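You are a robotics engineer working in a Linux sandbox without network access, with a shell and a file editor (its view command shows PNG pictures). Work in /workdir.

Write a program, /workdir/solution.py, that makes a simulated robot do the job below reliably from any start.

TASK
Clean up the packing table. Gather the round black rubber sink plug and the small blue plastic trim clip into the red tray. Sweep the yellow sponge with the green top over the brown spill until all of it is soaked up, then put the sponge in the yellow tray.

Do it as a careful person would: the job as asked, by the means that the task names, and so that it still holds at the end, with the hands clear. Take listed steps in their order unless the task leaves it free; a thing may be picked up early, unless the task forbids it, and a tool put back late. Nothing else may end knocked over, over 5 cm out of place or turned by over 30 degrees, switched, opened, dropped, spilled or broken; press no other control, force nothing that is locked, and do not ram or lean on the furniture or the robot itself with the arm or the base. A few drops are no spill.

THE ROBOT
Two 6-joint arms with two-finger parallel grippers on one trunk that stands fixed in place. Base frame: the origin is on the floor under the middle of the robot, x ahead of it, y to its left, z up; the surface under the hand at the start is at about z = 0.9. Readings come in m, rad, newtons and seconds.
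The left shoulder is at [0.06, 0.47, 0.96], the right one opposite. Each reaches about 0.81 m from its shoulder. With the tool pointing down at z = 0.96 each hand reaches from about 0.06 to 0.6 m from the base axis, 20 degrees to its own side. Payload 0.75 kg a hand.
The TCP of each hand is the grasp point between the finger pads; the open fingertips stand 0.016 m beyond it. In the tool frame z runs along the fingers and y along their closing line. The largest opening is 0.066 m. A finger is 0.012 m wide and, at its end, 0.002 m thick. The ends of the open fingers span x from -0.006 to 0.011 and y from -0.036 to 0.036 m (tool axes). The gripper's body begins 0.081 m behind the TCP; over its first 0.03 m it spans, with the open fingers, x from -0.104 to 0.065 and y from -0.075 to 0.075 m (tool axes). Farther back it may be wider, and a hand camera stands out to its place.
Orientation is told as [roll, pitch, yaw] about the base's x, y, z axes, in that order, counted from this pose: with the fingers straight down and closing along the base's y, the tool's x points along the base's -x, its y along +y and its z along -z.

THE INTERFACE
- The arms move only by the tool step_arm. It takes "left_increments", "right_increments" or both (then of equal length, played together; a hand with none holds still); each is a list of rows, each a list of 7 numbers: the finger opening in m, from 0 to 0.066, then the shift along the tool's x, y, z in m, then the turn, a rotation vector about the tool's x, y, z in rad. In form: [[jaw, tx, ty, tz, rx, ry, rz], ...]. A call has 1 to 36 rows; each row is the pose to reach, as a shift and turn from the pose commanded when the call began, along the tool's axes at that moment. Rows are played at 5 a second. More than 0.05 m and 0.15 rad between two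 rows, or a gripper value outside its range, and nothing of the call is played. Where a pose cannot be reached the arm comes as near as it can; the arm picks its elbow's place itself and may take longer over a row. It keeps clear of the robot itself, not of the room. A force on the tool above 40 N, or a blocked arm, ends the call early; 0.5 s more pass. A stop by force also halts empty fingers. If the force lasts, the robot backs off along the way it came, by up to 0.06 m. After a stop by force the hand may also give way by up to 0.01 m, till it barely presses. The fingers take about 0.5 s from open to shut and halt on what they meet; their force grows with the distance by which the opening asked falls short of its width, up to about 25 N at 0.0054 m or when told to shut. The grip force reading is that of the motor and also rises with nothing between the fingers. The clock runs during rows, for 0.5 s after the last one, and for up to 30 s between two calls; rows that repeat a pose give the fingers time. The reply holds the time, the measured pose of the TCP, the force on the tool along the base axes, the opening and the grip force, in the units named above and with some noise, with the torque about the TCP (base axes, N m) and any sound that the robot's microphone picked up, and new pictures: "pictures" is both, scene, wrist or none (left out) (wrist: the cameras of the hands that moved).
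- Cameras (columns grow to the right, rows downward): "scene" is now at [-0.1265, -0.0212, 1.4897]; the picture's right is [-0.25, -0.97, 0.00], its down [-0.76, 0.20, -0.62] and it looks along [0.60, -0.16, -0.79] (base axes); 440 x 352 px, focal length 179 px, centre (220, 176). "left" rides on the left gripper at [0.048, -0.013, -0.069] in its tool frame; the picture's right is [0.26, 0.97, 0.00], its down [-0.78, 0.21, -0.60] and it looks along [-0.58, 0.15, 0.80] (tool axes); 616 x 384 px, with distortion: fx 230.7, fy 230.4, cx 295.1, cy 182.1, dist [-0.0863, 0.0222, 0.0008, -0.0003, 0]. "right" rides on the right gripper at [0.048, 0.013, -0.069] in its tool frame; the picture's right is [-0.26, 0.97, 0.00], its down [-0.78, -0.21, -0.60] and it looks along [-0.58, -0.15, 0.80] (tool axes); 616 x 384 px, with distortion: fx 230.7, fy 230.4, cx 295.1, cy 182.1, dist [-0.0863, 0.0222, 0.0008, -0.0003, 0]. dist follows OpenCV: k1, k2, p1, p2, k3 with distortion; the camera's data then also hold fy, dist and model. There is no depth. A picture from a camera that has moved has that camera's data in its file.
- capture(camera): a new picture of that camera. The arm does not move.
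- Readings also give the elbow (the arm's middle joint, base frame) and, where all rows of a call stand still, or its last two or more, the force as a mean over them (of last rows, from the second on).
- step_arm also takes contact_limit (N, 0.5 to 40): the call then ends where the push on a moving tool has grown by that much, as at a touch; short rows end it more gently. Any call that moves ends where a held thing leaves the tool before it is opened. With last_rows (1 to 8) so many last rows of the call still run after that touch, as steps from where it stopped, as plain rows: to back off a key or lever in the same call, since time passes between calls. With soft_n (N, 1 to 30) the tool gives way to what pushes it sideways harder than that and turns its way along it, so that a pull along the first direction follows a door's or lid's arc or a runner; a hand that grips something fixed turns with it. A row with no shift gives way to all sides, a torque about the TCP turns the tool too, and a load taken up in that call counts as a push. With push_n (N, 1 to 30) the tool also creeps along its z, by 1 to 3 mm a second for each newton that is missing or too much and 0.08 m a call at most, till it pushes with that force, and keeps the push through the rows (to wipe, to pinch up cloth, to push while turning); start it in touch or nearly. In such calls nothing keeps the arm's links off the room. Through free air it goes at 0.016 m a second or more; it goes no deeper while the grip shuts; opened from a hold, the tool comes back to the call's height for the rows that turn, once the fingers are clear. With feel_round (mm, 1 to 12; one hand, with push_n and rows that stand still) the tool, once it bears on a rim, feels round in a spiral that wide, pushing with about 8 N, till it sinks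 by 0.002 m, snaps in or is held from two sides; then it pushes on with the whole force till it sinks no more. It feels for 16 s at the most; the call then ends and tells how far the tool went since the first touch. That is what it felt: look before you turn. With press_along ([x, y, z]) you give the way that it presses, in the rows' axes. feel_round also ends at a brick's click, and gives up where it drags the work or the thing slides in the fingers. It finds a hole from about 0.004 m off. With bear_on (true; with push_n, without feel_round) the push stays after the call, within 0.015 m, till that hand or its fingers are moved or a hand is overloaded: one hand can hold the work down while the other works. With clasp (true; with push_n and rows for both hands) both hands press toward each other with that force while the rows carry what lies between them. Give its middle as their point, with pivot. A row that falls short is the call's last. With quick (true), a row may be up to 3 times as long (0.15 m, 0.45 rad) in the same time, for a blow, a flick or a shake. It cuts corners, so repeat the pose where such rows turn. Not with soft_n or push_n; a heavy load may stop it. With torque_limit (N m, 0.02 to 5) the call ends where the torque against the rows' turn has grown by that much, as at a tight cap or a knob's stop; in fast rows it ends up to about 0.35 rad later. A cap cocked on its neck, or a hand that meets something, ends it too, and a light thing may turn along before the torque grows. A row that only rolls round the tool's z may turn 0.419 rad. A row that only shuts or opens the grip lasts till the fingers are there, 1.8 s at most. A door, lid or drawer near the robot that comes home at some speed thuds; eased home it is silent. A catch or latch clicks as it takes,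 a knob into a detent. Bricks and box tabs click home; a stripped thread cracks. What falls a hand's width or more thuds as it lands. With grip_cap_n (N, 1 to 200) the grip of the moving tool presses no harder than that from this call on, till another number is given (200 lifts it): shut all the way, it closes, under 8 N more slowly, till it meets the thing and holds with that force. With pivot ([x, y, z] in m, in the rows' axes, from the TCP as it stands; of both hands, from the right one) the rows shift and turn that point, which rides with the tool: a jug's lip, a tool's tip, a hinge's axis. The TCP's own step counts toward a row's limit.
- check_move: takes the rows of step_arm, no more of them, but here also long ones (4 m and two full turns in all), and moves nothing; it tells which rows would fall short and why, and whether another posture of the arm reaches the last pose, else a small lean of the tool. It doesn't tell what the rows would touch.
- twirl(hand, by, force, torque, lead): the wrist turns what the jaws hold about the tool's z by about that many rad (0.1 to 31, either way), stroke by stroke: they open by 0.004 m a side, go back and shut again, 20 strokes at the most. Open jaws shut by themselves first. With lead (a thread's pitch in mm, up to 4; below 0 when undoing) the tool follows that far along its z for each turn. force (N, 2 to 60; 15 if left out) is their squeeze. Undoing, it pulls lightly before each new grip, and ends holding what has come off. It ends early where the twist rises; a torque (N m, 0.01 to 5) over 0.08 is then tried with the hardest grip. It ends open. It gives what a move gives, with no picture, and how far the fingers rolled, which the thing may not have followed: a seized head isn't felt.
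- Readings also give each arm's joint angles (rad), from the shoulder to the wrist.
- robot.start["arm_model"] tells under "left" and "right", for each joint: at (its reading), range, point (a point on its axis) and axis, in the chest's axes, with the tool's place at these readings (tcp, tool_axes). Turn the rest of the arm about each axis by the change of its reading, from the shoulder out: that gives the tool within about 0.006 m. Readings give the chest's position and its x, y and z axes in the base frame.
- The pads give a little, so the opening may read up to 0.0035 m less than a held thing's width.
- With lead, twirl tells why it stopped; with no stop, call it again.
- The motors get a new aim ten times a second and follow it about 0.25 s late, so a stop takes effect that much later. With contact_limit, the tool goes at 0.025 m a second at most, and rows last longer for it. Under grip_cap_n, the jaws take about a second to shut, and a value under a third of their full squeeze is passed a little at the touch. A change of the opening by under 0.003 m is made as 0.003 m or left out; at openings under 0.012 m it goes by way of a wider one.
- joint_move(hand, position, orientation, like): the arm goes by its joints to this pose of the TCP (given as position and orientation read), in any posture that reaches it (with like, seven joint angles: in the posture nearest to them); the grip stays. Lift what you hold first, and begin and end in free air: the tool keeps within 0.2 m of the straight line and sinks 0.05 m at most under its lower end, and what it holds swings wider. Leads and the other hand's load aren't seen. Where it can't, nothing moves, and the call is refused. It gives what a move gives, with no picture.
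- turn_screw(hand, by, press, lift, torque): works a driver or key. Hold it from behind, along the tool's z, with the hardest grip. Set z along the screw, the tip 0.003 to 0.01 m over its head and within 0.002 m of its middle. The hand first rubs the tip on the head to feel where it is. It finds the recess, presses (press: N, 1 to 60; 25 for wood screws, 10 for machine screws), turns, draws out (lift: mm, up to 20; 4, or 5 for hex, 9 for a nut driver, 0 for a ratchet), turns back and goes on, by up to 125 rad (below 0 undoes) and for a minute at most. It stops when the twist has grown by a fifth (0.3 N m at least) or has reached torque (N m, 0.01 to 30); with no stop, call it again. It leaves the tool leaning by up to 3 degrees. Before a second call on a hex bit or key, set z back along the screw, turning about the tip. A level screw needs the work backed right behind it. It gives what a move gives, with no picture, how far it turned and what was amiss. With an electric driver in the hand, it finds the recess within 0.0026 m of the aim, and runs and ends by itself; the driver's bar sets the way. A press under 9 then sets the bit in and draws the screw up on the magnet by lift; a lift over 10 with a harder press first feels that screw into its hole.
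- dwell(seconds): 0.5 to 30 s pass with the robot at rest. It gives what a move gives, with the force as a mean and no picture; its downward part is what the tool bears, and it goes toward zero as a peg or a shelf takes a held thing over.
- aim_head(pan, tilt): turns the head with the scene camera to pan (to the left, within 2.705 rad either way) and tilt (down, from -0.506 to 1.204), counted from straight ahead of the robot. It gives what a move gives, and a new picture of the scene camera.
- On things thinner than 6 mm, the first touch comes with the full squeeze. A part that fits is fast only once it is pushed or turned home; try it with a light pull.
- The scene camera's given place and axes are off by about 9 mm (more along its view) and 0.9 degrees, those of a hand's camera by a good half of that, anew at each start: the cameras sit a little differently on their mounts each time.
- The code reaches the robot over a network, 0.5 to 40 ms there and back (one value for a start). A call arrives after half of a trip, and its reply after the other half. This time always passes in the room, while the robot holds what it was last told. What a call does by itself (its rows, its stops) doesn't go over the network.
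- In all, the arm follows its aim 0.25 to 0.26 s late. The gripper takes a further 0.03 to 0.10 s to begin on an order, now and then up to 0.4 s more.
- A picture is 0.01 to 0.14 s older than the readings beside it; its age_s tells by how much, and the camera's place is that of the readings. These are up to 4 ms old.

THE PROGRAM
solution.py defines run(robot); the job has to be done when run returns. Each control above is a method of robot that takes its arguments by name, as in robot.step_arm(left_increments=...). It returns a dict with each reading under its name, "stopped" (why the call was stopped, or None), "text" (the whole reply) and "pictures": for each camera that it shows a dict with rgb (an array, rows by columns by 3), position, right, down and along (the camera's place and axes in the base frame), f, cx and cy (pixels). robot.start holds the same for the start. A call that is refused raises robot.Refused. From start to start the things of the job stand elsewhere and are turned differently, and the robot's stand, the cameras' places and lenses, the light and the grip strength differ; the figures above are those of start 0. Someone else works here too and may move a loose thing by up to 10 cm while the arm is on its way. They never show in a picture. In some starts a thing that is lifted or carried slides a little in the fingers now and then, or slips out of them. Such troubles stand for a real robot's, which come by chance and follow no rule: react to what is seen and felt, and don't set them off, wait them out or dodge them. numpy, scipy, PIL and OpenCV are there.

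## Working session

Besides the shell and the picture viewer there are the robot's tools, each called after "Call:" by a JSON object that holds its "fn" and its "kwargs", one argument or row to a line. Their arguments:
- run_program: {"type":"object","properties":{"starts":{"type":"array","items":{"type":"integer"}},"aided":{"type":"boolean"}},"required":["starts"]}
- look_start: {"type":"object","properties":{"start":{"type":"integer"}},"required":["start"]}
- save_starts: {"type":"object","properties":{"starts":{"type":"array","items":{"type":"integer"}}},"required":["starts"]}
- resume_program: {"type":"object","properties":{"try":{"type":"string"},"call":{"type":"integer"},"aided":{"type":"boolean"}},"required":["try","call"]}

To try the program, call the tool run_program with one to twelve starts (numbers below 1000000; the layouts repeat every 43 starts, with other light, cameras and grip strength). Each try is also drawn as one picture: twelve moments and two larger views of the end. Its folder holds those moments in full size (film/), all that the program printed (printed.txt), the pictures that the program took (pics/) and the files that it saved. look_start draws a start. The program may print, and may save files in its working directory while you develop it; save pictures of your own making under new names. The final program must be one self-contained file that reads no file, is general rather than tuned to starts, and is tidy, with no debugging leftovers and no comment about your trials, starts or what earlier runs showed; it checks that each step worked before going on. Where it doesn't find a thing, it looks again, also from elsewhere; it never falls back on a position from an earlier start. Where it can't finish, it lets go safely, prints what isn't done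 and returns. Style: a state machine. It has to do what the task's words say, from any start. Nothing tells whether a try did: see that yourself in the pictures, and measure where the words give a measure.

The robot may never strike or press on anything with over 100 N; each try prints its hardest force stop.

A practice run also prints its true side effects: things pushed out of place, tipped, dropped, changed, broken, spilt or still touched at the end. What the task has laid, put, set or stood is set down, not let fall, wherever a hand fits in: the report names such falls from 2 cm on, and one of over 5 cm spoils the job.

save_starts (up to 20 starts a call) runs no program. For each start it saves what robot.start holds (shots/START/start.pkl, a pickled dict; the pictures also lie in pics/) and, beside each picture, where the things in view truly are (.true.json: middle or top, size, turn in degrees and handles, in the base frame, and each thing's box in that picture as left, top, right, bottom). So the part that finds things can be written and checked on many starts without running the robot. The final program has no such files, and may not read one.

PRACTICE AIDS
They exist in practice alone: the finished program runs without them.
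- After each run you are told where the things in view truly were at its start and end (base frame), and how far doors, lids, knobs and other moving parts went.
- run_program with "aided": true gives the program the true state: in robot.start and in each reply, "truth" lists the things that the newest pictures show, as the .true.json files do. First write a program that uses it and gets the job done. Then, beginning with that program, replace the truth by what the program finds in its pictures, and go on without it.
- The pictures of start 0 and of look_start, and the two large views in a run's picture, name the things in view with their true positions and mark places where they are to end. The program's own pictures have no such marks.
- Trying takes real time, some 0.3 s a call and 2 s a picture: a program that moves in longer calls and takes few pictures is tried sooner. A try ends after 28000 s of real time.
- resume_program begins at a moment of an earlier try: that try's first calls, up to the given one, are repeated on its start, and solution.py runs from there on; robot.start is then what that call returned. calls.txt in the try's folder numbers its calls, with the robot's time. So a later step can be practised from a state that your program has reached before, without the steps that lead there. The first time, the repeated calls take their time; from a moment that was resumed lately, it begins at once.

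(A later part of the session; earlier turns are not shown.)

```bash
cd /workdir && cat src/e_job.py
```

```text
# ---------------------------------------------------------------- the job

class State(Enum):
    SURVEY = auto()
    FIND_PART = auto()
    PICK_PART = auto()
    SHIFT_PART = auto()
    SET_DOWN_PART = auto()
    FIND_TRAY = auto()
    MAP_SPILL = auto()
    FIND_SPONGE = auto()
    LEVEL_SPONGE = auto()
    FREE_SPONGE = auto()
    PICK_SPONGE = auto()
    WIPE = auto()
    CHECK_SPILL = auto()
    STOW_SPONGE = auto()
    SEAT_SPONGE = auto()
    LEAVE_SPONGE = auto()
    UNHOOK_SPONGE = auto()
    WITHDRAW = auto()
    DONE = auto()


PARKED = {"left": (0.22, 0.47, 1.12, -0.5, 0, 0), "right": (0.22, -0.47, 1.14, 0.5, 0, 0)}  # Out of the head's view.
LOOKOUTS = {"left": ((0.30, 0.12), (0.27, 0.29), (0.44, 0.30), (0.43, 0.10), (0.22, 0.10), (0.32, -0.03)),
            "right": ((0.30, -0.25), (0.43, -0.22), (0.30, -0.08), (0.22, -0.22), (0.42, -0.06))}
WATCH = np.array([0.33, 0.27, 1.10, -1.0, 0, 0])  # From here the left hand's camera overlooks the right hand's work.
MIDDLE = (0.43, -0.05)  # Of the area that both arms reach.
EASY_REACH = {PLUG: 0.74, CLIP: 0.68, RED_TRAY: 0.71}  # From the shoulder.
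SIGHT = 0.86  # How far from the shoulder a hand's camera gets a close look.
ATTEMPTS = 12  # Visits to one state before a goal is given up.


class Job:
    """The state machine. Each state is a method that checks its own outcome and gives the next state."""

    def __init__(self, robot):
        self.robot, self.faults = robot, (Setback, robot.Refused, ValueError, IndexError, cv2.error)
        self.left, self.right = Hand(robot, "left"), Hand(robot, "right")
        self.goals = [PLUG, CLIP, "spill", SPONGE]
        self.visits, self.undone = Counter(), []
        self.front = None  # Things stood as near as this x, so the table reaches so far.
        self.grip, self.ahead = None, 0.0  # The pose in which the load was gripped, and its offset from the fingertips.
        self.picker = self.carrier = self.left  # The hands that pick a part up and that put it into the tray.
        self.endwise, self.in_tray = False, None  # How the part is held, and where in the red tray the other one lies.
        self.tray_found, self.tray_offset = False, None  # The yellow tray, as the right hand sees it less the left.
        self.spill = self.witness = self.spill_outline = self.spill_offset = None
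        self.lie = self.slide = self.stowed = self.resting = None

    def run(self):
        state = State.SURVEY
        while state is not State.DONE:
            dbg('STATE', state.name)
            self.visits[state] += 1
            try:
                state = getattr(self, state.name.lower())() if self.visits[state] <= ATTEMPTS else self.give_up()
            except self.faults as setback:
                print(f"{state.name}: {setback}")
                dbg('SETBACK', setback)
                if self.stowed is None:
                    self.make_safe(let_go=False)
                state = self.resume()
        print("Not done: " + ", ".join(self.undone) if self.undone else "The job is done.")

    def resume(self):
        """The state from which the present goal is pursued, by what the hands hold."""
        if not self.goals:
            return State.WITHDRAW
        if self.goals[0] in (PLUG, CLIP):
            if not self.picker.load:
                return State.FIND_PART
            return State.SET_DOWN_PART if self.picker is self.carrier else State.SHIFT_PART
        if not self.tray_found:
            return State.FIND_TRAY
        if self.goals[0] == "spill" and self.spill is None:
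            return State.MAP_SPILL
        if self.stowed is not None:
            return State.LEAVE_SPONGE
        if not self.right.load:
            return State.FIND_SPONGE
        return State.WIPE if self.goals[0] == "spill" else State.STOW_SPONGE

    def next_goal(self):
        self.goals.pop(0)
        self.visits.clear()
        return self.resume()

    def give_up(self):
        if not self.goals:
            self.undone.append("withdrawing the hands")
            return State.DONE
        goal = self.goals[0]
        self.undone.append("wiping up the spill" if goal == "spill" else f"putting away the {goal.name}")
        self.stowed = None
        self.make_safe(let_go=goal != "spill")
        return self.next_goal()

    def make_safe(self, let_go):
        """Lifts the hands off the table. What they hold is kept, or set down where they are."""
        for hand in (self.left, self.right):
            try:
                if hand.holding() and let_go:
                    hand.lower(np.r_[hand.pose[:Z], self.grip[Z], hand.pose[YAW:]])
                if hand.load and (let_go or not hand.holding()):
                    self.note(hand.load, hand.tips * [1, 1, 0])
                    hand.release(hand.width + 0.007)
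                if hand is self.right and not hand.load and hand.jaw == SPONGE_SQUEEZE:
                    hand.release()
                height = self.grip[Z] + 0.05 if hand.load else TABLE + 0.1
                if hand.pose[Z] < height:
                    hand.rise_by(height - hand.pose[Z])
                if not hand.load and hand.jaw < OPEN:
                    hand.move(jaw=OPEN, rest=2)
            except self.faults as setback:
                print(f"While making the {hand.side} hand safe: {setback}")

    # ---- finding things

    def other(self, hand):
        return self.right if hand is self.left else self.left

    def note(self, thing, place):
        self.left.places[thing] = self.right.places[thing] = place

    def strain(self, hand, *things):
        """How far the things lie beyond a hand's easy reach."""
        known = [thing for thing in things if thing in hand.places]
        return max((distance(hand.places[thing], hand.shoulder) - EASY_REACH[thing] for thing in known), default=-1.0)

    def hand_for(self, *things):
        """The left hand, unless the things lie far out for it and the right one reaches them better."""
        left, right = (self.strain(hand, *things) for hand in (self.left, self.right))
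        return self.left if left < max(right, 0.0) else self.right

    def park(self, hand):
        goal = hand.within_reach(np.array(PARKED[hand.side]))
        if distance(hand.aim, goal) > 0.01 and not hand.load:
            hand.travel(goal, height=0.18, look=hand.calibrations < CALIBRATIONS)
            if hand.calibrations < CALIBRATIONS:
                hand.look()

    def head_view(self):
        self.park(self.left)
        self.park(self.right)
        return View(self.robot.aim_head(pan=0.0, tilt=0.8)["pictures"]["scene"])

    def likely(self, view, thing):
        """The places at which a picture seems to show a thing, short of the tall stock beyond the carton."""
        limit = self.right.places[CARTON][Y] if CARTON in self.right.places else -math.inf
        return [blob.place for blob in candidates(view, thing) if blob.match > 0.4 and blob.place[Y] > limit]

    def hints(self, hand, thing):
        """Where a thing may be: where it was last seen, where the head or the lookouts show it, behind the red tray."""
        if thing in hand.places:
            yield hand.places[thing]
        if thing is not CLIP:
            yield from self.likely(self.head_view(), thing)[:2]
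        for spot in LOOKOUTS[hand.side]:
            hand.travel(np.r_[spot, TABLE + 0.2, 0, 0, 0], look=True)
            yield from self.likely(hand.look(), thing)[:2]
        if thing in (PLUG, CLIP):
            tray = hand.places[RED_TRAY]
            yield from (tray + [*(0.1 * heading(tray[2] + side * math.pi / 2)), 0] for side in range(4))

    def locate(self, hand, thing):
        """Brings the hand's camera over a thing and measures its place. Gives None for an upset sponge."""
        small = thing in (PLUG, CLIP)
        back = 0.13 if small and hand is self.left else 0.17  # The right hand stays higher than the stock.
        for hint in self.hints(hand, thing):
            for _ in range(3):
                try:
                    hand.travel(hand.above(hint, back), look=True)
                except Setback:
                    break
                if thing is SPONGE:
                    self.lie = sponge_lie(hand.look(), hint) or rough_lie(hand.look(), hint)
                    if self.lie is not None and distance(self.lie.top, hint) > 0.03:
                        hint = self.lie.top * [1, 1, 0]
                        continue
                    if self.lie is not None and not self.lie.level(0.16):
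                        return None
                place = hand.see(thing, hint, FINE if small else COARSE)
                if place is None:
                    break
                if distance(place, hint) < 0.04:
                    return place
                hint = place
        raise Setback(f"the {thing.name} is nowhere to be seen")

    def search(self, thing):
        """Locates a thing with the hand on whose side it was last seen, or else with the other. Gives that hand."""
        hand = self.hand_for(thing)
        self.park(self.other(hand))
        try:
            place = self.locate(hand, thing)
        except Setback:
            self.park(hand)
            hand = self.other(hand)
            place = self.locate(hand, thing)
        self.note(thing, place)
        return hand

    def survey(self):
        """The head gives each thing's rough place. The carton is told by the red end that it turns to the head."""
        view, taken = self.head_view(), []
        for thing in (RED_TRAY, CARTON_END, YELLOW_TRAY, SPONGE, PLUG):
            places = [place for place in self.likely(view, thing) if all(distance(place, at) > 0.04 for at in taken)]
            if not places:
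                continue
            place = places[0]
            taken.append(place)
            if thing is CARTON_END:
                away = heading(place[2]) * np.sign(heading(place[2]) @ (place[:2] - view.position[:2]))
                thing, place = CARTON, place + [*(CARTON.size[X] * away), 0]
            self.note(thing, place)
        dbg('    head', {thing.name: place for thing, place in self.left.places.items()})
        self.front = min((place[X] for place in self.left.places.values()), default=MIDDLE[X])
        return self.resume()

    # ---- gathering the plug and the clip

    def find_part(self):
        """A part that shows through the red tray's opening, and does not cover the rim, is in the tray."""
        part, looker = self.goals[0], self.search(RED_TRAY)
        tray, view = looker.places[RED_TRAY], looker.look()
        for blob in candidates(view, part):
            outline = view.on_table(blob.contour, RED_TRAY.size[Z])
            beyond = np.abs(in_frame(outline, tray)).max() - RED_TRAY.size[X] + WALL
            dbg('    in tray?', part.name, blob.place, round(blob.match, 2), 'beyond %.4f' % beyond)
            if blob.match > 0.3 and beyond < 0.005:
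                self.in_tray = blob.place[:2] - tray[:2]
                return self.next_goal()
        finder = self.search(part)
        self.picker = self.carrier = self.hand_for(part, RED_TRAY)
        if self.strain(self.picker, part, RED_TRAY) > 0:
            self.picker, self.carrier = self.hand_for(part), self.hand_for(RED_TRAY)
        dbg('    hands', looker.side, finder.side, self.picker.side, self.carrier.side)
        if self.right in (looker, finder, self.picker):  # The hand that picks goes by its own measures.
            self.park(self.other(self.picker))
            for thing in (YELLOW_TRAY, RED_TRAY):
                if thing in self.picker.places and distance(self.picker.places[thing], self.picker.shoulder) < SIGHT:
                    self.locate(self.picker, thing)
            self.locate(self.picker, part)
        return State.PICK_PART

    def pick_part(self):
        """A part that is held by its ends, or by a hand too far from the tray, is only shifted and taken anew."""
        hand, part = self.picker, self.goals[0]
        opening, least, most, gentle = (OPEN, 0.036, 0.054, 10) if part is PLUG else (0.042, 0.004, 0.027, 4)
        place = hand.places[part]
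        goal = plan_pick(hand, hand.shapes[part], place, opening, hand.obstacles)
        hand.travel(drawn_back(goal, 0.08), look=True)
        place = hand.confirm(part, within=0.025)
        goal = plan_pick(hand, hand.shapes[part], place, opening, hand.obstacles)
        hand.move(drawn_back(goal, 0.08), drawn_back(goal, 0.04), look=True)
        goal[:2] += hand.confirm(part)[:2] - place[:2]
        self.ahead = (hand.places[part] - drawn_back(goal, -TIP)[:3])[:2] @ heading(goal[YAW])
        hand.move(jaw=opening)
        if hand.lower(goal) > 0.012:
            raise Setback(f"the fingers met something above the {part.name}")
        hand.move(jaw=0.0, rest=3, grip_cap_n=15)
        if not least < hand.width < most:
            hand.release(opening)
            raise Setback(f"the fingers missed the {part.name}")
        hand.load, self.grip = part, hand.pose
        hand.rise_by(0.005, grip_cap_n=gentle)
        self.endwise = hand.shapes[part].period and abs(wrap(goal[YAW] - place[2], math.pi)) > math.pi / 4
        return State.SHIFT_PART if self.endwise and self.visits[State.SHIFT_PART] < 3 else self.resume()

    def shift_part(self):
        """Moves the part to where it can be taken well. Held by its ends, it stays close over the table."""
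        hand, part = self.picker, self.goals[0]
        goal = self.grip + plan_shift(hand, self.grip, hand.obstacles, self.front, self.carrier.shoulder)
        if self.endwise:
            hand.creep(drawn_back(self.grip, -TIP)[Z] + 0.006)
            hand.nudge(shifted(goal, up=0.008), stride=0.01)
        else:
            hand.travel(shifted(goal, up=0.03 + SAG), height=0.05 + SAG)
        hand.lower(goal, beyond=0.0)
        self.note(part, hand.tips * [1, 1, 0])
        hand.release(min(hand.width + 0.015, OPEN))
        hand.rise_by(0.05 + SAG)
        hand.move(jaw=OPEN, grip_cap_n=200)
        return State.FIND_PART

    def set_down_part(self):
        hand, part = self.carrier, self.goals[0]
        height = self.grip[Z] - TABLE + RED_TRAY.size[Z] + 0.02 + SAG
        tray = hand.places[RED_TRAY] if self.visits[State.SET_DOWN_PART] < 3 else self.locate(hand, RED_TRAY)
        opening = min(hand.width + 0.007, OPEN)
        lookout = shifted(hand.above(tray, 0.065), ahead=-0.035)
        hand.travel(np.r_[lookout[:Z], TABLE + height, lookout[YAW:]], height=height, look=True)
        tray = hand.confirm(RED_TRAY, within=0.03)
        neighbour = None if self.in_tray is None else tray[:2] + self.in_tray
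        goal = plan_set_down(hand, part, self.grip, self.ahead, opening, tray, hand.obstacles, neighbour)
        hand.travel(shifted(goal, up=0.05 + SAG), height=height)
        hand.nudge(shifted(goal, up=0.05))
        left_over = hand.lower(goal)
        by_knob = part is PLUG and hand.width < 0.03  # It has slid down in the fingers, and so hangs lower.
        if left_over > (0.032 if by_knob else 0.018):
            raise Setback(f"the {part.name} met something above the tray's floor")
        hand.release(opening)
        hand.rise_by(0.05 + SAG)
        hand.move(jaw=OPEN)
        self.left.places.pop(part)
        self.right.places.pop(part)
        return State.FIND_PART

    # ---- wiping up the spill

    def find_tray(self):
        """Both hands measure the yellow tray, so that the left can later look for the right."""
        left, right = self.left, self.right
        left.travel(WATCH)
        tray = self.locate(right, YELLOW_TRAY)
        right.travel(shifted(right.above(tray, 0.08), ahead=-0.015), height=0.06, look=True)
        tray = right.confirm(YELLOW_TRAY, within=0.03)
        watched = left.see(YELLOW_TRAY, tray, COARSE)
        self.tray_found, self.tray_offset = True, None if watched is None else tray - watched
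        return self.resume()

    def view_of(self, centre, eye):
        """A picture of the table round a centre, by a hand or, with None, by the head."""
        if eye is None:
            return self.head_view()
        eye.travel(eye.above(centre, 0.15), look=True)
        eye.see(RED_TRAY, self.left.places.get(RED_TRAY))
        return eye.look()

    def map_spill(self):
        """The right hand needs the spill's outline for wiping, and another camera for checking the wipe."""
        attempt = self.visits[State.MAP_SPILL] - 1
        centre, radius, outlines = MIDDLE + min(attempt, 1) * 0.07 * heading(2.4 * attempt), 0.28, {}
        for eye in (None, self.left, self.right):
            if eye and distance(centre, eye.shoulder) > SIGHT:
                continue
            outline = find_spill(self.view_of(centre, eye), centre, radius, self.right.places)
            if outline is not None:
                dbg('    spill', eye and eye.side, outline.mean(0), np.ptp(outline, axis=0), len(outline))
                outlines[eye], centre, radius = outline, outline.mean(0), 0.12
            if eye is self.left:
                eye.travel(WATCH)
        if len(outlines) < (2 if attempt < 2 else 1):
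            raise Setback("the spill is not clearly to be seen")
        self.spill = list(outlines.values())[-1]
        self.witness = self.left if self.left in outlines else None
        self.spill_outline = outlines.get(self.witness, self.spill)
        self.spill_offset = centre - self.spill_outline.mean(0)
        if self.witness and RED_TRAY in self.left.places:
            self.right.places[RED_TRAY] = self.left.places[RED_TRAY] + [*self.spill_offset, 0]
        return State.FIND_SPONGE

    def find_sponge(self):
        hand = self.right
        place = self.locate(hand, SPONGE)
        if place is None:
            return State.LEVEL_SPONGE
        if self.goals[0] is SPONGE:
            fit = measure(hand.look(), YELLOW_TRAY, FINE, hand.places[YELLOW_TRAY])
            if YELLOW_TRAY.holds(fit.place if fit else hand.places[YELLOW_TRAY], place):
                dbg('    sponge top in tray', in_frame(place, fit.place if fit else hand.places[YELLOW_TRAY]), bool(fit))
                return self.next_goal()
        if CARTON in hand.places:
            hand.places[CARTON] = refine_carton(hand.look(), hand.places[CARTON])
        wanted_lean = np.clip(hand.above(hand.places[YELLOW_TRAY], 0.01)[LEAN], 0.2, 0.45)
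        *self.slide, room = plan_slide(hand, place, wanted_lean, hand.obstacles)
        return State.PICK_SPONGE if room > 0.004 else State.FREE_SPONGE

    def level_sponge(self):
        """Lays the sponge flat with a light push: over if it stands, and off the rim if it rests on one."""
        hand, tray, lie = self.right, self.right.places[YELLOW_TRAY], self.lie
        bottom = lie.top - SPONGE.size[Z] * lie.normal
        if lie.normal[Z] < 0.1:
            way, height = -lie.normal[:2], 0.05
        elif lie.normal[Z] < math.cos(0.16):
            way, height = lie.normal[:2], 0.041
        else:
            way, height = tray[:2] - bottom[:2], 0.041
        hand.brush(plan_brush(hand, bottom, way, height, hand.obstacles), jaw=PUSHING)
        hand.places[SPONGE] = np.r_[bottom[:2], 0]
        return State.FIND_SPONGE

    def free_sponge(self):
        """Pushes the sponge away from what stands too near it for the open fingers."""
        hand = self.right
        place = hand.places[SPONGE]
        start, step = plan_push(hand, place, hand.obstacles, self.front)
        hand.travel(pointing(place, 0, start[YAW], start[LEAN], back=0.12), look=True)
        start[:2] += hand.confirm(SPONGE, within=0.02)[:2] - place[:2]
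        hand.travel(shifted(start, up=0.075), height=0.1, jaw=PUSHING)
        if hand.lower(start, beyond=0.0) > 0.012:
            raise Setback("the fingers met something beside the sponge")
        hand.move(shifted(hand.pose, up=0.002) + step, stride=0.01)
        hand.move(hand.aim - 0.012 * step / np.linalg.norm(step))
        hand.rise_by(0.08)
        hand.move(jaw=OPEN)
        hand.places[SPONGE] = hand.places[SPONGE] + [*step[:2], 0]
        return State.FIND_SPONGE

    def pick_sponge(self):
        hand, (yaw, first_lean, last_lean) = self.right, self.slide
        hand.travel(shifted(beside_sponge(hand.places[SPONGE], yaw, first_lean, -0.09), up=0.018), look=True)
        hand.nudge(beside_sponge(hand.confirm(SPONGE, within=0.02), yaw, first_lean, -0.08))
        try:
            place = self.slide_on(yaw, first_lean)
            hand.nudge(shifted(beside_sponge(place, yaw, last_lean, -0.008), up=0.002), stride=0.01)
            hand.settle(beside_sponge(place, yaw, last_lean, -0.005))
            hand.move(jaw=SPONGE_SQUEEZE, rest=3)
            hand.move(rest=2, look=True)
            self.ahead = hand.sponge_ahead(hand.pose)
            if hand.squeeze < 2.0 or abs(self.ahead) > 0.025:
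                raise Setback("the fingers have no good hold of the sponge")
        except Setback:
            hand.release()
            hand.move(shifted(beside_sponge(hand.places[SPONGE], yaw, first_lean, -0.08), up=0.005), stride=0.01)
            raise
        hand.load, self.grip = SPONGE, hand.pose
        hand.places.pop(SPONGE)
        hand.rise_by(0.03)
        return self.resume()

    def slide_on(self, yaw, lean):
        """The sponge is as wide as the fingers open, so they slide on over its end, steered by a picture a step."""
        hand = self.right
        place = first = hand.places[SPONGE]
        along = goal = -0.07
        for _ in range(20):
            hand.nudge(beside_sponge(place, yaw, lean, goal), look=True)
            place = hand.confirm(SPONGE, within=0.02)
            skew = wrap(place[2] - hand.pose[YAW], math.pi)
            along, aside = in_frame(hand.tips, np.r_[place[:2], hand.pose[YAW] + skew])
            dbg('    slide %.1f %.1f %.1f' % (along * 1000, aside * 1000, math.degrees(skew)))
            if along > -0.016 or distance(place, first) > 0.03:
                break
            goal = along + (0.007 if abs(aside) < 0.0015 and abs(skew) < 0.035 else 0.003)
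        if along < -0.025:
            raise Setback("the fingers did not get round the sponge")
        return place

    def wipe(self):
        """Sweeps to and fro with a light pressure, and each time a little closer to what stands beside the spill."""
        hand = self.right
        margin = 0.005 - 0.004 * (self.visits[State.WIPE] - 1)
        strokes = plan_wipe(hand, self.spill, self.grip, self.ahead, hand.obstacles, margin)
        hand.travel(shifted(strokes[0][0], up=0.025), height=SPONGE_CARRY)
        hand.nudge(shifted(strokes[0][0], up=0.008))
        press = 0.005
        for start, end in strokes:
            hand.move(shifted(start, up=-press))
            for goal in (end, start):
                hand.move(shifted(goal, up=-press), stride=0.008)
                press = float(np.clip(press + 0.5 * (hand.pose[Z] - self.grip[Z] + 0.004), -0.003, 0.011))
        hand.rise_by(0.04)
        return State.CHECK_SPILL

    def check_spill(self):
        """The spill counts as soaked up when the camera that mapped it sees nothing brown there any more."""
        left, right = self.left, self.right
        centre = self.spill_outline.mean(0)
        right.travel(plan_aside(right, centre, self.grip, right.obstacles), height=SPONGE_CARRY, look=True)
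        self.ahead = right.sponge_ahead(self.grip)
        remains = remains_of(self.view_of(centre, self.witness), self.spill_outline, right.places)
        dbg('    remains', len(remains), remains.mean(0) if len(remains) else '')
        left.travel(WATCH)
        if not len(remains):
            return self.next_goal()
        self.spill = remains + self.spill_offset
        return State.WIPE

    # ---- putting the sponge away

    def tray_has_moved(self, by=0.009):
        """The left hand looks at the yellow tray and passes its new place on to the right."""
        self.left.move(look=True)
        watched = self.left.see(YELLOW_TRAY, None)
        if watched is None or self.tray_offset is None:
            return False
        moved = distance(watched + self.tray_offset, self.right.places[YELLOW_TRAY]) > by
        dbg('    watched', (watched + self.tray_offset - self.right.places[YELLOW_TRAY]) * 1000)
        if moved:
            self.right.places[YELLOW_TRAY] = watched + self.tray_offset
        return moved

    def stow_sponge(self):
        hand = self.right
        self.left.travel(WATCH)
        self.tray_has_moved()
        touching, _ = plan_stow(hand, self.grip, self.ahead, hand.places[YELLOW_TRAY])
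        hand.travel(shifted(touching, up=0.035 + SAG), height=SPONGE_CARRY + 0.01, look=True)
        self.ahead = hand.sponge_ahead(self.grip)
        if self.tray_has_moved():
            raise Setback("the yellow tray is not where it was")
        tray = hand.places[YELLOW_TRAY]
        touching, flat = plan_stow(hand, self.grip, self.ahead, tray)
        hand.nudge(shifted(touching, up=0.04))
        hand.lower(touching, beyond=0.0)
        if self.tray_has_moved(by=0.025):
            raise Setback("the yellow tray is no longer under the sponge")
        hand.settle(flat)
        hand.release()
        self.stowed, hand.places[SPONGE] = flat, np.r_[tray[:2], flat[YAW]]
        self.resting = STOWED
        return State.SEAT_SPONGE

    def seat_sponge(self):
        """Where an end of the sponge has come down on the rim, the fingers take it again and move it over."""
        hand = self.right
        lie = sponge_lie(hand.look(), hand.places[SPONGE])
        self.resting = STOWED if lie is None or lie.top[Z] < STOWED.top[Z] - 0.002 else lie
        slope = self.resting.normal[:2] @ heading(self.stowed[YAW])
        if abs(slope) < 0.17 or self.visits[State.SEAT_SPONGE] > 3:
            return State.LEAVE_SPONGE
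        self.stowed = shifted(self.stowed, ahead=math.copysign(0.008, slope))
        hand.move(jaw=SPONGE_SQUEEZE, rest=3)
        hand.creep(hand.tips[Z] + 0.006)
        hand.nudge(shifted(self.stowed, up=0.008), stride=0.005)
        hand.lower(self.stowed, beyond=0.0)
        hand.settle(self.stowed)
        hand.release()
        return State.SEAT_SPONGE

    def leave_sponge(self):
        """A fingertip can catch in the sponge's side, so the hand creeps up and sees that the sponge stays behind."""
        hand = self.right
        if hand.jaw < OPEN:
            hand.release()
        resting = sponge_lie(hand.look(), hand.places[SPONGE]) or self.resting
        for above in (0.009, 0.022):
            hand.creep(self.resting.top[Z] + above)
            self.lie = sponge_lie(hand.look(), hand.places[SPONGE])
            if self.lie is not None and all(self.lie.lifted_from(lie) for lie in (resting, self.resting, STOWED)):
                return State.UNHOOK_SPONGE
        self.stowed = None
        hand.rise_by(0.04)
        return State.FIND_SPONGE

    def unhook_sponge(self):
        """The free finger goes over the sponge and holds it down by its top while the caught one draws out."""
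        hand = self.right
        caught = -np.sign(self.lie.normal[:2] @ heading(hand.pose[YAW] + math.pi / 2))
        hand.shift_jaw(SPONGE_SQUEEZE, still=caught)
        if hand.squeeze > 1.5:
            hand.lower(self.stowed, beyond=0.0)
            hand.release()
        else:
            hand.creep(self.resting.top[Z] - 0.003)
            hand.shift_jaw(OPEN, still=-caught)
        return State.LEAVE_SPONGE

    def withdraw(self):
        self.park(self.right)
        self.park(self.left)
        return State.DONE


def run(robot):
    Job(robot).run()
```

```bash
cd /workdir && cat src/a_geometry.py; ls runs/080_start458 runs/080_start458/pics | head -80; grep -n "" runs/080_start458/calls.txt | sed -n '1,5p'; wc -l runs/080_start458/calls.txt
```

```text
"""Clean up the packing table.

A state machine gathers the sink plug and the trim clip into the red tray, wipes up the spill with the sponge
and lays the sponge in the yellow tray. Things are found by fitting their outlines to the pictures.

A pose is [x, y, z, yaw, lean, roll] of the TCP; a place is [x, y, yaw] of a thing on the table.
"""
import itertools
import math
import re
from collections import Counter
from dataclasses import dataclass
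from enum import Enum, auto

import cv2
import numpy as np
from scipy.ndimage import map_coordinates
from scipy.optimize import least_squares
from scipy.spatial.transform import Rotation

TABLE = 0.9  # Height of the table.
MOST_ROWS = 36  # Rows in one call.
OPEN = 0.066  # Largest opening of the fingers.
PUSHING = 0.035  # Their opening for pushing the sponge.
SPONGE_SQUEEZE = 0.046  # Their opening for holding it.
TIP = 0.016  # From the TCP to the fingertips.
WALL = 0.003  # Thickness of a tray's walls and floor.
SAG = 0.03  # Allowance for the soft joints, which let the hand hang below its command.
SPONGE_CARRY = 0.07 + SAG  # Height at which the sponge is carried.
GRIP_HEIGHT = 0.012  # Height of the fingertips on the sponge's sides.
GREEN_FROM = 0.026  # Height at which its green top begins.
STAIN_GRID = 0.002  # Mesh on which the spill is mapped.
LEAST_SLACK, AMPLE_SLACK = 0.008, 0.035  # How much an arm stays short of its full length.
CALIBRATIONS = 5  # Pictures from which a hand camera's place is found.
COARSE, FINE = (0.04, 0.04, 0.005), (0.015, 0.015, 0.003)  # Doubt about a hand's tilt (x, y) and height.

UP = np.array([0.0, 0.0, 1.0])
DOWN = np.diag([-1.0, 1.0, -1.0])
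X, Y, Z, YAW, LEAN, ROLL = range(6)


# ---------------------------------------------------------------- geometry

def rot(vector):
    return cv2.Rodrigues(np.asarray(vector, float))[0]


def wrap(angle, period=2 * math.pi):
    return (angle + period / 2) % period - period / 2


def plane_turn(angle):
    return rot(UP * angle)[:2, :2]


def placed(points, place):
    return points @ rot(UP * place[2]).T + [place[X], place[Y], TABLE]


def heading(angle):
    return np.array([math.cos(angle), math.sin(angle)])


def distance(a, b):
    return math.hypot(a[X] - b[X], a[Y] - b[Y])


def in_frame(points, place):
    """The points' x and y along and across a place."""
    return (np.asarray(points)[..., :2] - place[:2]) @ plane_turn(place[2])


def tool_axes(pose):
    angles = np.asarray(pose)[..., [ROLL, LEAN, YAW]] * [1, -1, 1]
    return Rotation.from_euler("xyz", angles).as_matrix() @ DOWN


def pointing(xy, height, yaw, lean=0.0, back=0.0):
    """The pose that puts the fingertips so high over xy, drawn back along the fingers by `back`."""
    tips = np.array([xy[X], xy[Y], TABLE + height])
    return np.r_[tips - (TIP + back) * np.r_[heading(yaw) * math.sin(lean), -math.cos(lean)], yaw, lean, 0.0]


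def shifted(pose, up=0.0, ahead=0.0, left=0.0):
    step = ahead * heading(pose[YAW]) + left * heading(pose[YAW] + math.pi / 2)
    return pose + [*step, up, 0, 0, 0]


def drawn_back(pose, back):
    return pose - np.r_[back * tool_axes(pose)[:, Z], 0, 0, 0]


def hull(points):
    return points[cv2.convexHull(points.astype(np.float32), returnPoints=False)[:, 0]]


def outside(points, polygon):
    """How far each point lies outside a convex polygon; negative inside."""
    edge = np.roll(polygon, -1, 0) - polygon
    normal = np.c_[edge[:, 1], -edge[:, 0]] / (np.linalg.norm(edge, axis=1)[:, None] + 1e-12)
    return (points @ normal.T - (polygon * normal).sum(1)).max(1)


def overlap(a, b):
    """The common area of two convex polygons as a share of their union."""
    a, b = (1000 * a).astype(np.float32), (1000 * b).astype(np.float32)
    common = cv2.intersectConvexConvex(a, b)[0]
    return common / max(cv2.contourArea(a) + cv2.contourArea(b) - common, 1e-6)


def centroid(polygon):
    m = cv2.moments((1000 * polygon).astype(np.float32))
    return np.array([m["m10"], m["m01"]]) / (1000 * m["m00"]) if m["m00"] else polygon.mean(0)


# ---------------------------------------------------------------- the things

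def slab(length, width, radius, heights):
    """Points on a box with rounded corners."""
    arc = np.linspace(0, math.pi / 2, 5)
    corner = np.c_[length / 2 - radius * (1 - np.cos(arc)), width / 2 - radius * (1 - np.sin(arc))]
    ring = np.vstack([corner * signs for signs in ((1, 1), (-1, 1), (-1, -1), (1, -1))])
    return np.vstack([np.c_[ring, np.full(len(ring), z)] for z in heights])


def rings(*sections):
    """Points on a round body, given as sections of radius and height."""
    arc = np.linspace(0, 2 * math.pi, 24, endpoint=False)
    return np.vstack([np.c_[r * np.cos(arc), r * np.sin(arc), np.full(24, z)] for r, z in sections])


def toppled(points, angle, shift):
    return points @ rot([0, angle, 0]).T + shift


@dataclass(frozen=True, eq=False)
class Thing:
    """A thing's convex parts that show its colour, the turn after which it looks the same, and its upset shape."""
    name: str
    colour: str
    parts: tuple
    period: float
    upset: "Thing" = None

    @property
    def size(self):
        """Half the length, half the width and the height."""
        return np.abs(np.vstack(self.parts)).max(0)

    def placed(self, place):
        return [placed(part, place) for part in self.parts]

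    def gap(self, points, place, hollow=False):
        """How far points are from the thing, or from its walls where they are to go inside it."""
        aside = (np.abs(in_frame(points, place)) - self.size[:2]).max(-1)
        return np.maximum(-aside - WALL if hollow else aside, points[..., Z] - TABLE - self.size[Z])

    def holds(self, place, other):
        """Whether another place lies within the walls."""
        return bool((np.abs(in_frame(other, place)) < self.size[:2] - WALL).all())


DISC = rings((0.021, 0.0), (0.0235, 0.009), (0.0235, 0.011))
HEAD_AND_STEM = rings((0.0097, 0.0), (0.0097, 0.002)), rings((0.004, 0.002), (0.0043, 0.0175), (0.001, 0.021))
UPSET_PLUG = Thing("sink plug", "dark", (toppled(DISC, 2.57, [-0.004, 0, 0.0215]),), 2 * math.pi)
UPSET_CLIP = Thing("trim clip", "blue", HEAD_AND_STEM, 0.0)
PLUG = Thing("sink plug", "dark", (DISC,), 0.0, UPSET_PLUG)
CLIP = Thing("trim clip", "blue", tuple(toppled(part, 1.91, [-0.0085, 0, 0.0098]) for part in HEAD_AND_STEM),
             2 * math.pi, UPSET_CLIP)
SPONGE = Thing("sponge", "green", (slab(0.095, 0.065, 0.008, (GREEN_FROM, 0.032)),), math.pi)
RED_TRAY = Thing("red tray", "red", (slab(0.11, 0.11, 0.004, (0.0, 0.04)),), math.pi / 2)
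YELLOW_TRAY = Thing("yellow tray", "yellow", (slab(0.12, 0.12, 0.004, (0.0, 0.03)),), math.pi / 2)
CARTON = Thing("brake pad box", "red", (slab(0.16, 0.09, 0.001, (0.0, 0.075)),), math.pi)
CARTON_END = Thing("end of the brake pad box", "red", (slab(0.002, 0.09, 0.0005, (0.0, 0.075)),), math.pi)
runs/080_start458:
calls.txt
film
film.png
pics
printed.txt
solution.py

runs/080_start458/pics:
000_left.json
000_left.png
000_right.json
000_right.png
000_scene.json
000_scene.png
001_left.json
001_left.png
002_right.json
002_right.png
004_scene.json
004_scene.png
005_right.json
005_right.png
006_right.json
006_right.png
008_right.json
008_right.png
009_right.json
009_right.png
011_right.json
011_right.png
012_right.json
012_right.png
013_right.json
013_right.png
026_right.json
026_right.png
044_right.json
044_right.png
046_right.json
046_right.png
049_left.json
049_left.png
050_left.json
050_left.png
052_left.json
052_left.png
053_left.json
053_left.png
055_left.json
055_left.png
056_left.json
056_left.png
060_right.json
060_right.png
063_left.json
063_left.png
066_right.json
066_right.png
068_right.json
068_right.png
069_right.json
069_right.png
071_right.json
071_right.png
072_right.json
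072_right.png
084_right.json
084_right.png
100_right.json
100_right.png
103_right.json
103_right.png
104_right.json
104_right.png
105_left.json
105_left.png
109_scene.json
109_scene.png
110_left.json
1:1 2.8 s step_arm
2:2 6.0 s step_arm
3:3 7.3 s aim_head
4:4 11.3 s step_arm
5:5 13.9 s step_arm
259 runs/080_start458/calls.txt
```

```bash
cd /workdir && sed -n '140,259p' runs/080_start458/calls.txt | tr '\n' ';'; echo; grep -n -B12 -A3 "stopped" runs/068_start372/trace.txt | cut -c1-260 | head -80
```

```text
140 285.5 s step_arm;141 287.9 s step_arm;142 290.2 s step_arm;143 291.1 s step_arm;144 292.6 s step_arm;145 293.7 s step_arm;146 295.7 s step_arm;147 296.6 s step_arm;148 297.5 s step_arm;149 299.9 s step_arm;150 302.2 s step_arm;151 303.6 s step_arm;152 305.0 s step_arm;153 306.1 s step_arm;154 308.0 s step_arm;155 308.9 s step_arm;156 309.9 s step_arm;157 312.2 s step_arm;158 314.5 s step_arm;159 315.5 s step_arm;160 317.3 s step_arm;161 318.4 s step_arm;162 320.6 s step_arm;163 321.5 s step_arm;164 322.4 s step_arm;165 324.8 s step_arm;166 327.1 s step_arm;167 328.0 s step_arm;168 329.4 s step_arm;169 330.5 s step_arm;170 332.4 s step_arm;171 333.3 s step_arm;172 334.3 s step_arm;173 336.6 s step_arm;174 338.9 s step_arm;175 339.9 s step_arm;176 341.1 s step_arm;177 342.2 s step_arm;178 344.2 s step_arm;179 345.1 s step_arm;180 346.0 s step_arm;181 348.4 s step_arm;182 350.7 s step_arm;183 351.6 s step_arm;184 353.0 s step_arm;185 354.2 s step_arm;186 356.1 s step_arm;187 357.0 s step_arm;188 358.0 s step_arm;189 360.3 s step_arm;190 362.6 s step_arm;191 363.6 s step_arm;192 364.9 s step_arm;193 366.0 s step_arm;194 367.9 s step_arm;195 368.9 s step_arm;196 369.8 s step_arm;197 372.1 s step_arm;198 374.5 s step_arm;199 375.4 s step_arm;200 376.7 s step_arm;201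 377.8 s step_arm;202 378.7 s step_arm;203 380.1 s step_arm;204 380.8 s step_arm;205 384.1 s step_arm;206 384.9 s step_arm;207 386.2 s step_arm;208 387.4 s step_arm;209 388.5 s step_arm;210 389.6 s step_arm;211 390.8 s step_arm;212 391.5 s step_arm;213 392.5 s step_arm;214 393.4 s step_arm;215 394.4 s step_arm;216 395.3 s step_arm;217 396.6 s step_arm;218 397.4 s step_arm;219 399.0 s step_arm;220 400.3 s step_arm;221 401.7 s step_arm;222 403.0 s step_arm;223 404.3 s step_arm;224 405.7 s step_arm;225 407.0 s step_arm;226 408.3 s step_arm;227 409.7 s step_arm;228 411.0 s step_arm;229 412.3 s step_arm;230 413.1 s step_arm;231 414.2 s step_arm;232 415.1 s step_arm;233 416.0 s step_arm;234 417.0 s step_arm;235 418.3 s step_arm;236 419.6 s step_arm;237 421.0 s step_arm;238 422.3 s step_arm;239 423.6 s step_arm;240 424.9 s step_arm;241 425.9 s step_arm;242 426.8 s step_arm;243 427.8 s step_arm;244 428.7 s step_arm;245 429.4 s step_arm;246 430.9 s step_arm;247 432.2 s step_arm;248 433.6 s step_arm;249 434.9 s step_arm;250 436.2 s step_arm;251 437.6 s step_arm;252 438.3 s step_arm;253 439.8 s step_arm;254 441.1 s step_arm;255 441.9 s step_arm;256 443.2 s step_arm;257 445.5 s step_arm;258 450.3 s step_arm;259 453.5 s step_arm;
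335-  #154 r t=302.1 n=3 p=[0.416, -0.389, 0.9454] o=[-0.047, -0.363, -1.867] F=[-2.1, -2.5, -9.3] w=0.0559 ff=2.3 pic   
336-STATE WIPE
337-    choose: slack 0.0350 room 0.0000 cost -0.0196
338-  #155 r t=309.6 n=33 p=[0.4192, -0.3086, 0.9577] o=[0.04, -0.463, 0.922] F=[2.6, 1.1, 7.9] w=0.0559 ff=2.8 pic   
339-  #156 r t=310.5 n=2 p=[0.4215, -0.3079, 0.9335] o=[0.044, -0.464, 0.915] F=[2.5, 0.5, 7.9] w=0.0562 ff=2.5 pic   
340-  #157 r t=311.4 n=2 p=[0.4225, -0.308, 0.9299] o=[0.035, -0.473, 0.916] F=[2.0, -0.2, 11.3] w=0.0562 ff=3.1 pic   
341-  #158 r t=313.7 n=9 p=[0.456, -0.2593, 0.9262] o=[0.04, -0.464, 0.911] F=[-15.5, -7.5, 1.3] w=0.0562 ff=3.2 pic   
342-  #159 r t=316.0 n=9 p=[0.422, -0.3017, 0.9233] o=[0.04, -0.472, 0.922] F=[15.4, 8.0, 6.5] w=0.0562 ff=2.8 pic   
343-  #160 r t=316.9 n=2 p=[0.4142, -0.2995, 0.9231] o=[0.031, -0.471, 0.915] F=[16.1, 1.3, 6.8] w=0.0562 ff=3.5 pic   
344-  #161 r t=319.1 n=8 p=[0.439, -0.2591, 0.9232] o=[0.038, -0.464, 0.909] F=[-15.0, -9.3, 5.1] w=0.0562 ff=2.9 pic   
345-  #162 r t=321.2 n=8 p=[0.4133, -0.2912, 0.9231] o=[0.033, -0.48, 0.932] F=[15.7, 9.8, 9.5] w=0.0562 ff=3.0 pic   
346-  #163 r t=322.1 n=2 p=[0.4049, -0.2906, 0.9231] o=[0.026, -0.48, 0.913] F=[19.7, 2.1, 9.4] w=0.0562 ff=3.3 pic   
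347:  #164 r t=323.8 n=7 p=[0.414, -0.272, 0.9234] o=[0.04, -0.468, 0.904] F=[11.9, 5.3, 4.2] w=0.0513 ff=4.5 pic  stopped in row 7 (right hand): the force on the tool passed its limit at 40 N (the readings are from after the stop); the commanded pose is now t
348:SETBACK the right arm was stopped on its way
349-  #165 r t=324.9 n=3 p=[0.4116, -0.2739, 0.9636] o=[0.054, -0.445, 0.897] F=[-0.3, 0.2, -11.3] w=0.0517 ff=4.7 pic   
350-STATE WIPE
351-    choose: slack 0.0350 room 0.0000 cost -0.0198
352-  #166 r t=327.0 n=6 p=[0.4074, -0.3084, 0.9566] o=[0.054, -0.459, 0.707] F=[2.2, 1.0, 7.0] w=0.0513 ff=5.0 pic   
353-  #167 r t=327.9 n=2 p=[0.4097, -0.3073, 0.9323] o=[0.059, -0.447, 0.705] F=[2.4, 0.0, 6.4] w=0.0513 ff=4.8 pic   
354-  #168 r t=328.9 n=2 p=[0.4084, -0.3075, 0.9259] o=[0.05, -0.459, 0.709] F=[2.0, 0.5, 8.3] w=0.0517 ff=4.6 pic   
355-  #169 r t=331.2 n=9 p=[0.4507, -0.2708, 0.9236] o=[0.052, -0.455, 0.705] F=[-13.9, -6.3, -0.1] w=0.0517 ff=4.6 pic   
356-  #170 r t=333.5 n=9 p=[0.4113, -0.3039, 0.9229] o=[0.05, -0.466, 0.717] F=[15.9, 8.2, 6.5] w=0.0513 ff=4.7 pic   
357-  #171 r t=334.4 n=2 p=[0.4042, -0.2997, 0.9226] o=[0.042, -0.464, 0.709] F=[16.9, 0.5, 7.7] w=0.0521 ff=6.4 pic   
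358-  #172 r t=336.7 n=9 p=[0.4393, -0.2583, 0.9229] o=[0.052, -0.457, 0.705] F=[-13.9, -8.4, 1.0] w=0.0517 ff=4.2 pic   
359-  #173 r t=339.0 n=9 p=[0.4006, -0.292, 0.9228] o=[0.049, -0.466, 0.716] F=[15.3, 8.7, 6.3] w=0.0517 ff=4.7 pic   
360-  #174 r t=340.0 n=2 p=[0.3933, -0.2882, 0.9224] o=[0.04, -0.466, 0.708] F=[16.5, 0.9, 8.4] w=0.0521 ff=6.1 pic   
361-  #175 r t=342.1 n=8 p=[0.4223, -0.2541, 0.9225] o=[0.054, -0.455, 0.701] F=[-13.6, -8.7, 4.7] w=0.0517 ff=5.4 pic   
362-  #176 r t=344.2 n=8 p=[0.391, -0.2817, 0.9226] o=[0.049, -0.468, 0.717] F=[13.7, 9.2, 5.1] w=0.0513 ff=4.2 pic   
363-  #177 r t=345.1 n=2 p=[0.3833, -0.2769, 0.9222] o=[0.042, -0.466, 0.707] F=[15.0, 1.4, 7.9] w=0.0517 ff=6.1 pic   
364:  #178 r t=346.3 n=6 p=[0.3869, -0.2688, 0.9223] o=[0.047, -0.457, 0.702] F=[8.0, 4.9, 4.9] w=0.0517 ff=4.5 pic  stopped in row 4 (right hand): the force on the tool passed its limit at 40 N (the readings are from after the stop); the commanded pose is now
365:SETBACK the right arm was stopped on its way
366-  #179 r t=347.4 n=3 p=[0.3824, -0.2725, 0.9648] o=[0.054, -0.435, 0.7] F=[-0.1, 0.6, -10.8] w=0.0517 ff=4.2 pic   
367-STATE WIPE
368-    choose: slack 0.0350 room 0.0000 cost -0.0200
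```

View /workdir/runs/080_start458/film.png

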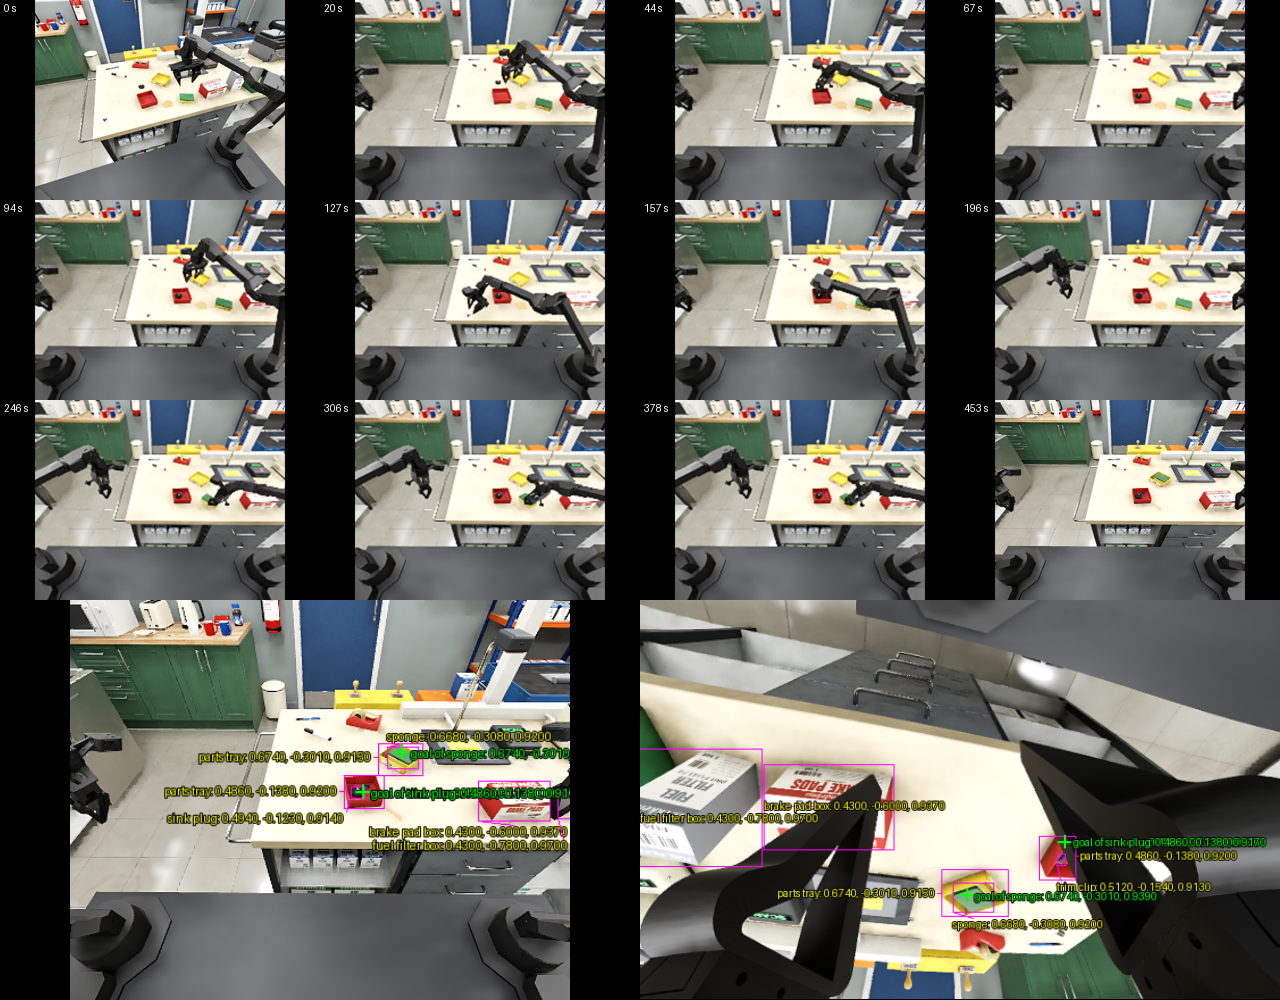

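```bash
cd /workdir && cp solution.py tmp/final_v4_check.py && cmp solution.py tmp/final_v4.py && cat > tmp/exp_stop.py <<'EOF'
import numpy as np
from scipy.spatial.transform import Rotation
from PIL import Image
DOWN = np.diag([-1.0, 1.0, -1.0])
def show(r, tag):
    print(tag, 'p', r['right_position'], 'o', r['right_orientation'], 'F', r['right_force'], 'T', r['right_torque'], 'w', r['right_grip_width'], 'ff', r['right_finger_force'], 'el', r['right_elbow'], 'j', r['right_joint angles'], r['stopped'])
def run(robot):
    r = robot.start
    show(r, 'start')
    print(r['text'])
    axes = Rotation.from_euler('xyz', r['right_orientation']).as_matrix() @ DOWN
    yaw = r['right_orientation'][2]
    d = np.array([np.cos(yaw), np.sin(yaw), 0])
    for k in range(16):
        step = axes.T @ (d * 0.004)
        r = robot.step_arm(right_increments=[[0.046, *step, 0, 0, 0]], pictures='wrist' if k % 4 == 0 else 'none')
        show(r, k)
        if r['stopped']:
            print(r['text'])
            break
    robot.capture(camera='left')
    robot.capture(camera='right')
    robot.capture(camera='scene')
EOF
cp tmp/exp_stop.py solution.py
```

```text
(no output)
```

Call:
{"fn": "resume_program", "kwargs": {
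  "try": "080_start458",
  "call": 159
}}

```text
start 458: the program ran to its end; ended at 327 s after 19 calls; force stops 6, the hardest at 40 N; side effects: wash sponge is still touched; picture: runs/081_start458/film.png
truly, at the start (base frame, m): parts tray middle [0.483, -0.137, 0.92], turned 96.0 degrees; sink plug middle [0.644, -0.133, 0.91], turned 51.0 degrees; sponge middle [0.415, -0.392, 0.916]; parts tray middle [0.676, -0.3, 0.915], turned -136.0 degrees; brake pad box middle [0.43, -0.6, 0.937], turned -86.0 degrees
truly, at the end (base frame, m): trim clip middle [0.512, -0.154, 0.913], turned 149.0 degrees; parts tray middle [0.486, -0.138, 0.92], turned 94.0 degrees; sink plug middle [0.494, -0.123, 0.914], turned 69.0 degrees; sponge middle [0.452, -0.254, 0.916]; parts tray middle [0.676, -0.3, 0.915], turned -136.0 degrees; brake pad box middle [0.43, -0.6, 0.937], turned -86.0 degrees; top packing table drawer middle [0.475, -0.555, 0.72], slid to 0.0 (shut 0.0, open 0.336); oil filter box middle [0.496, -0.216, 0.532], turned -88.0 degrees; oil filter box middle [0.499, -0.114, 0.532], turned -88.0 degrees
truly, parts that move: top packing table drawer slides from 0 (shut) to 336 (open) mm: 0 at the start, 0 to 0 on the way, 0 at the end; second packing table drawer slides from 0 (shut) to 336 (open) mm: 0 at the start, 0 to 0 on the way, 0 at the end
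31] w 0.0525 ff 4.3 el [0.098, -0.452, 1.2629] j [0.443, -0.059, 0.0, 2.222, 0.188, 0.475, -0.206] None
4 p [0.4059, -0.286, 0.9222] o [0.066, -0.515, 0.485] F [-19.4, -11.4, 9.0] T [-0.34, -0.06, -0.3] w 0.0525 ff 4.2 el [0.1001, -0.4509, 1.263] j [0.445, -0.049, 0.0, 2.21, 0.188, 0.478, -0.202] None
5 p [0.4094, -0.2838, 0.9225] o [0.066, -0.515, 0.485] F [-20.2, -12.2, 10.0] T [-0.31, 0.08, -0.25] w 0.0525 ff 4.2 el [0.104, -0.4491, 1.2619] j [0.447, -0.038, 0.0, 2.196, 0.187, 0.48, -0.201] None
6 p [0.4128, -0.2816, 0.9223] o [0.068, -0.513, 0.483] F [-19.8, -11.8, 9.3] T [-0.22, 0.02, -0.23] w 0.0525 ff 3.8 el [0.107, -0.448, 1.261] j [0.449, -0.026, 0.0, 2.182, 0.185, 0.483, -0.197] None
7 p [0.4158, -0.2793, 0.9225] o [0.068, -0.513, 0.483] F [-17.9, -11.1, 6.6] T [-0.14, 0.01, -0.22] w 0.0525 ff 4.7 el [0.1101, -0.446, 1.2609] j [0.45, -0.014, 0.0, 2.166, 0.183, 0.487, -0.194] None
8 p [0.4194, -0.2773, 0.9222] o [0.068, -0.513, 0.485] F [-21.9, -12.7, 11.6] T [-0.33, 0.11, -0.35] w 0.0525 ff 3.9 el [0.113, -0.4441, 1.2598] j [0.45, -0.002, 0.0, 2.15, 0.182, 0.489, -0.192] None
9 p [0.4226, -0.2754, 0.9223] o [0.068, -0.513, 0.485] F [-21.8, -12.2, 11.2] T [-0.4, 0.1, -0.37] w 0.0525 ff 4.5 el [0.116, -0.4432, 1.2589] j [0.452, 0.01, 0.0, 2.136, 0.18, 0.492, -0.19] None
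10 p [0.4266, -0.2732, 0.9223] o [0.068, -0.513, 0.487] F [-19.4, -9.7, 8.7] T [-0.26, 0.1, -0.24] w 0.0525 ff 4.2 el [0.1199, -0.4409, 1.2588] j [0.452, 0.023, 0.0, 2.121, 0.18, 0.494, -0.19] None
11 p [0.43, -0.2714, 0.9223] o [0.068, -0.513, 0.485] F [-18.6, -11.2, 10.6] T [-0.31, 0.16, -0.27] w 0.0525 ff 4.3 el [0.123, -0.4401, 1.2579] j [0.452, 0.033, 0.0, 2.107, 0.178, 0.497, -0.188] None
12 p [0.4342, -0.2694, 0.9222] o [0.068, -0.513, 0.485] F [-18.5, -10.7, 8.3] T [-0.2, -0.02, -0.25] w 0.0525 ff 4.2 el [0.1259, -0.4379, 1.257] j [0.452, 0.047, 0.0, 2.089, 0.176, 0.501, -0.185] None
13 p [0.438, -0.2675, 0.9222] o [0.068, -0.513, 0.485] F [-14.3, -8.2, 4.0] T [0.04, 0.04, -0.05] w 0.0525 ff 4.1 el [0.1289, -0.4359, 1.2561] j [0.452, 0.059, 0.0, 2.073, 0.175, 0.504, -0.183] None
14 p [0.4412, -0.2655, 0.9222] o [0.068, -0.515, 0.485] F [-19.5, -10.0, 8.0] T [-0.19, -0.05, -0.27] w 0.0525 ff 4.4 el [0.1321, -0.435, 1.2549] j [0.454, 0.07, 0.0, 2.059, 0.173, 0.506, -0.182] None
15 p [0.4449, -0.2638, 0.9223] o [0.068, -0.513, 0.487] F [-20.0, -10.9, 9.2] T [-0.19, -0.13, -0.29] w 0.0525 ff 3.9 el [0.1361, -0.4328, 1.2541] j [0.454, 0.082, 0.0, 2.044, 0.171, 0.511, -0.18] None
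```

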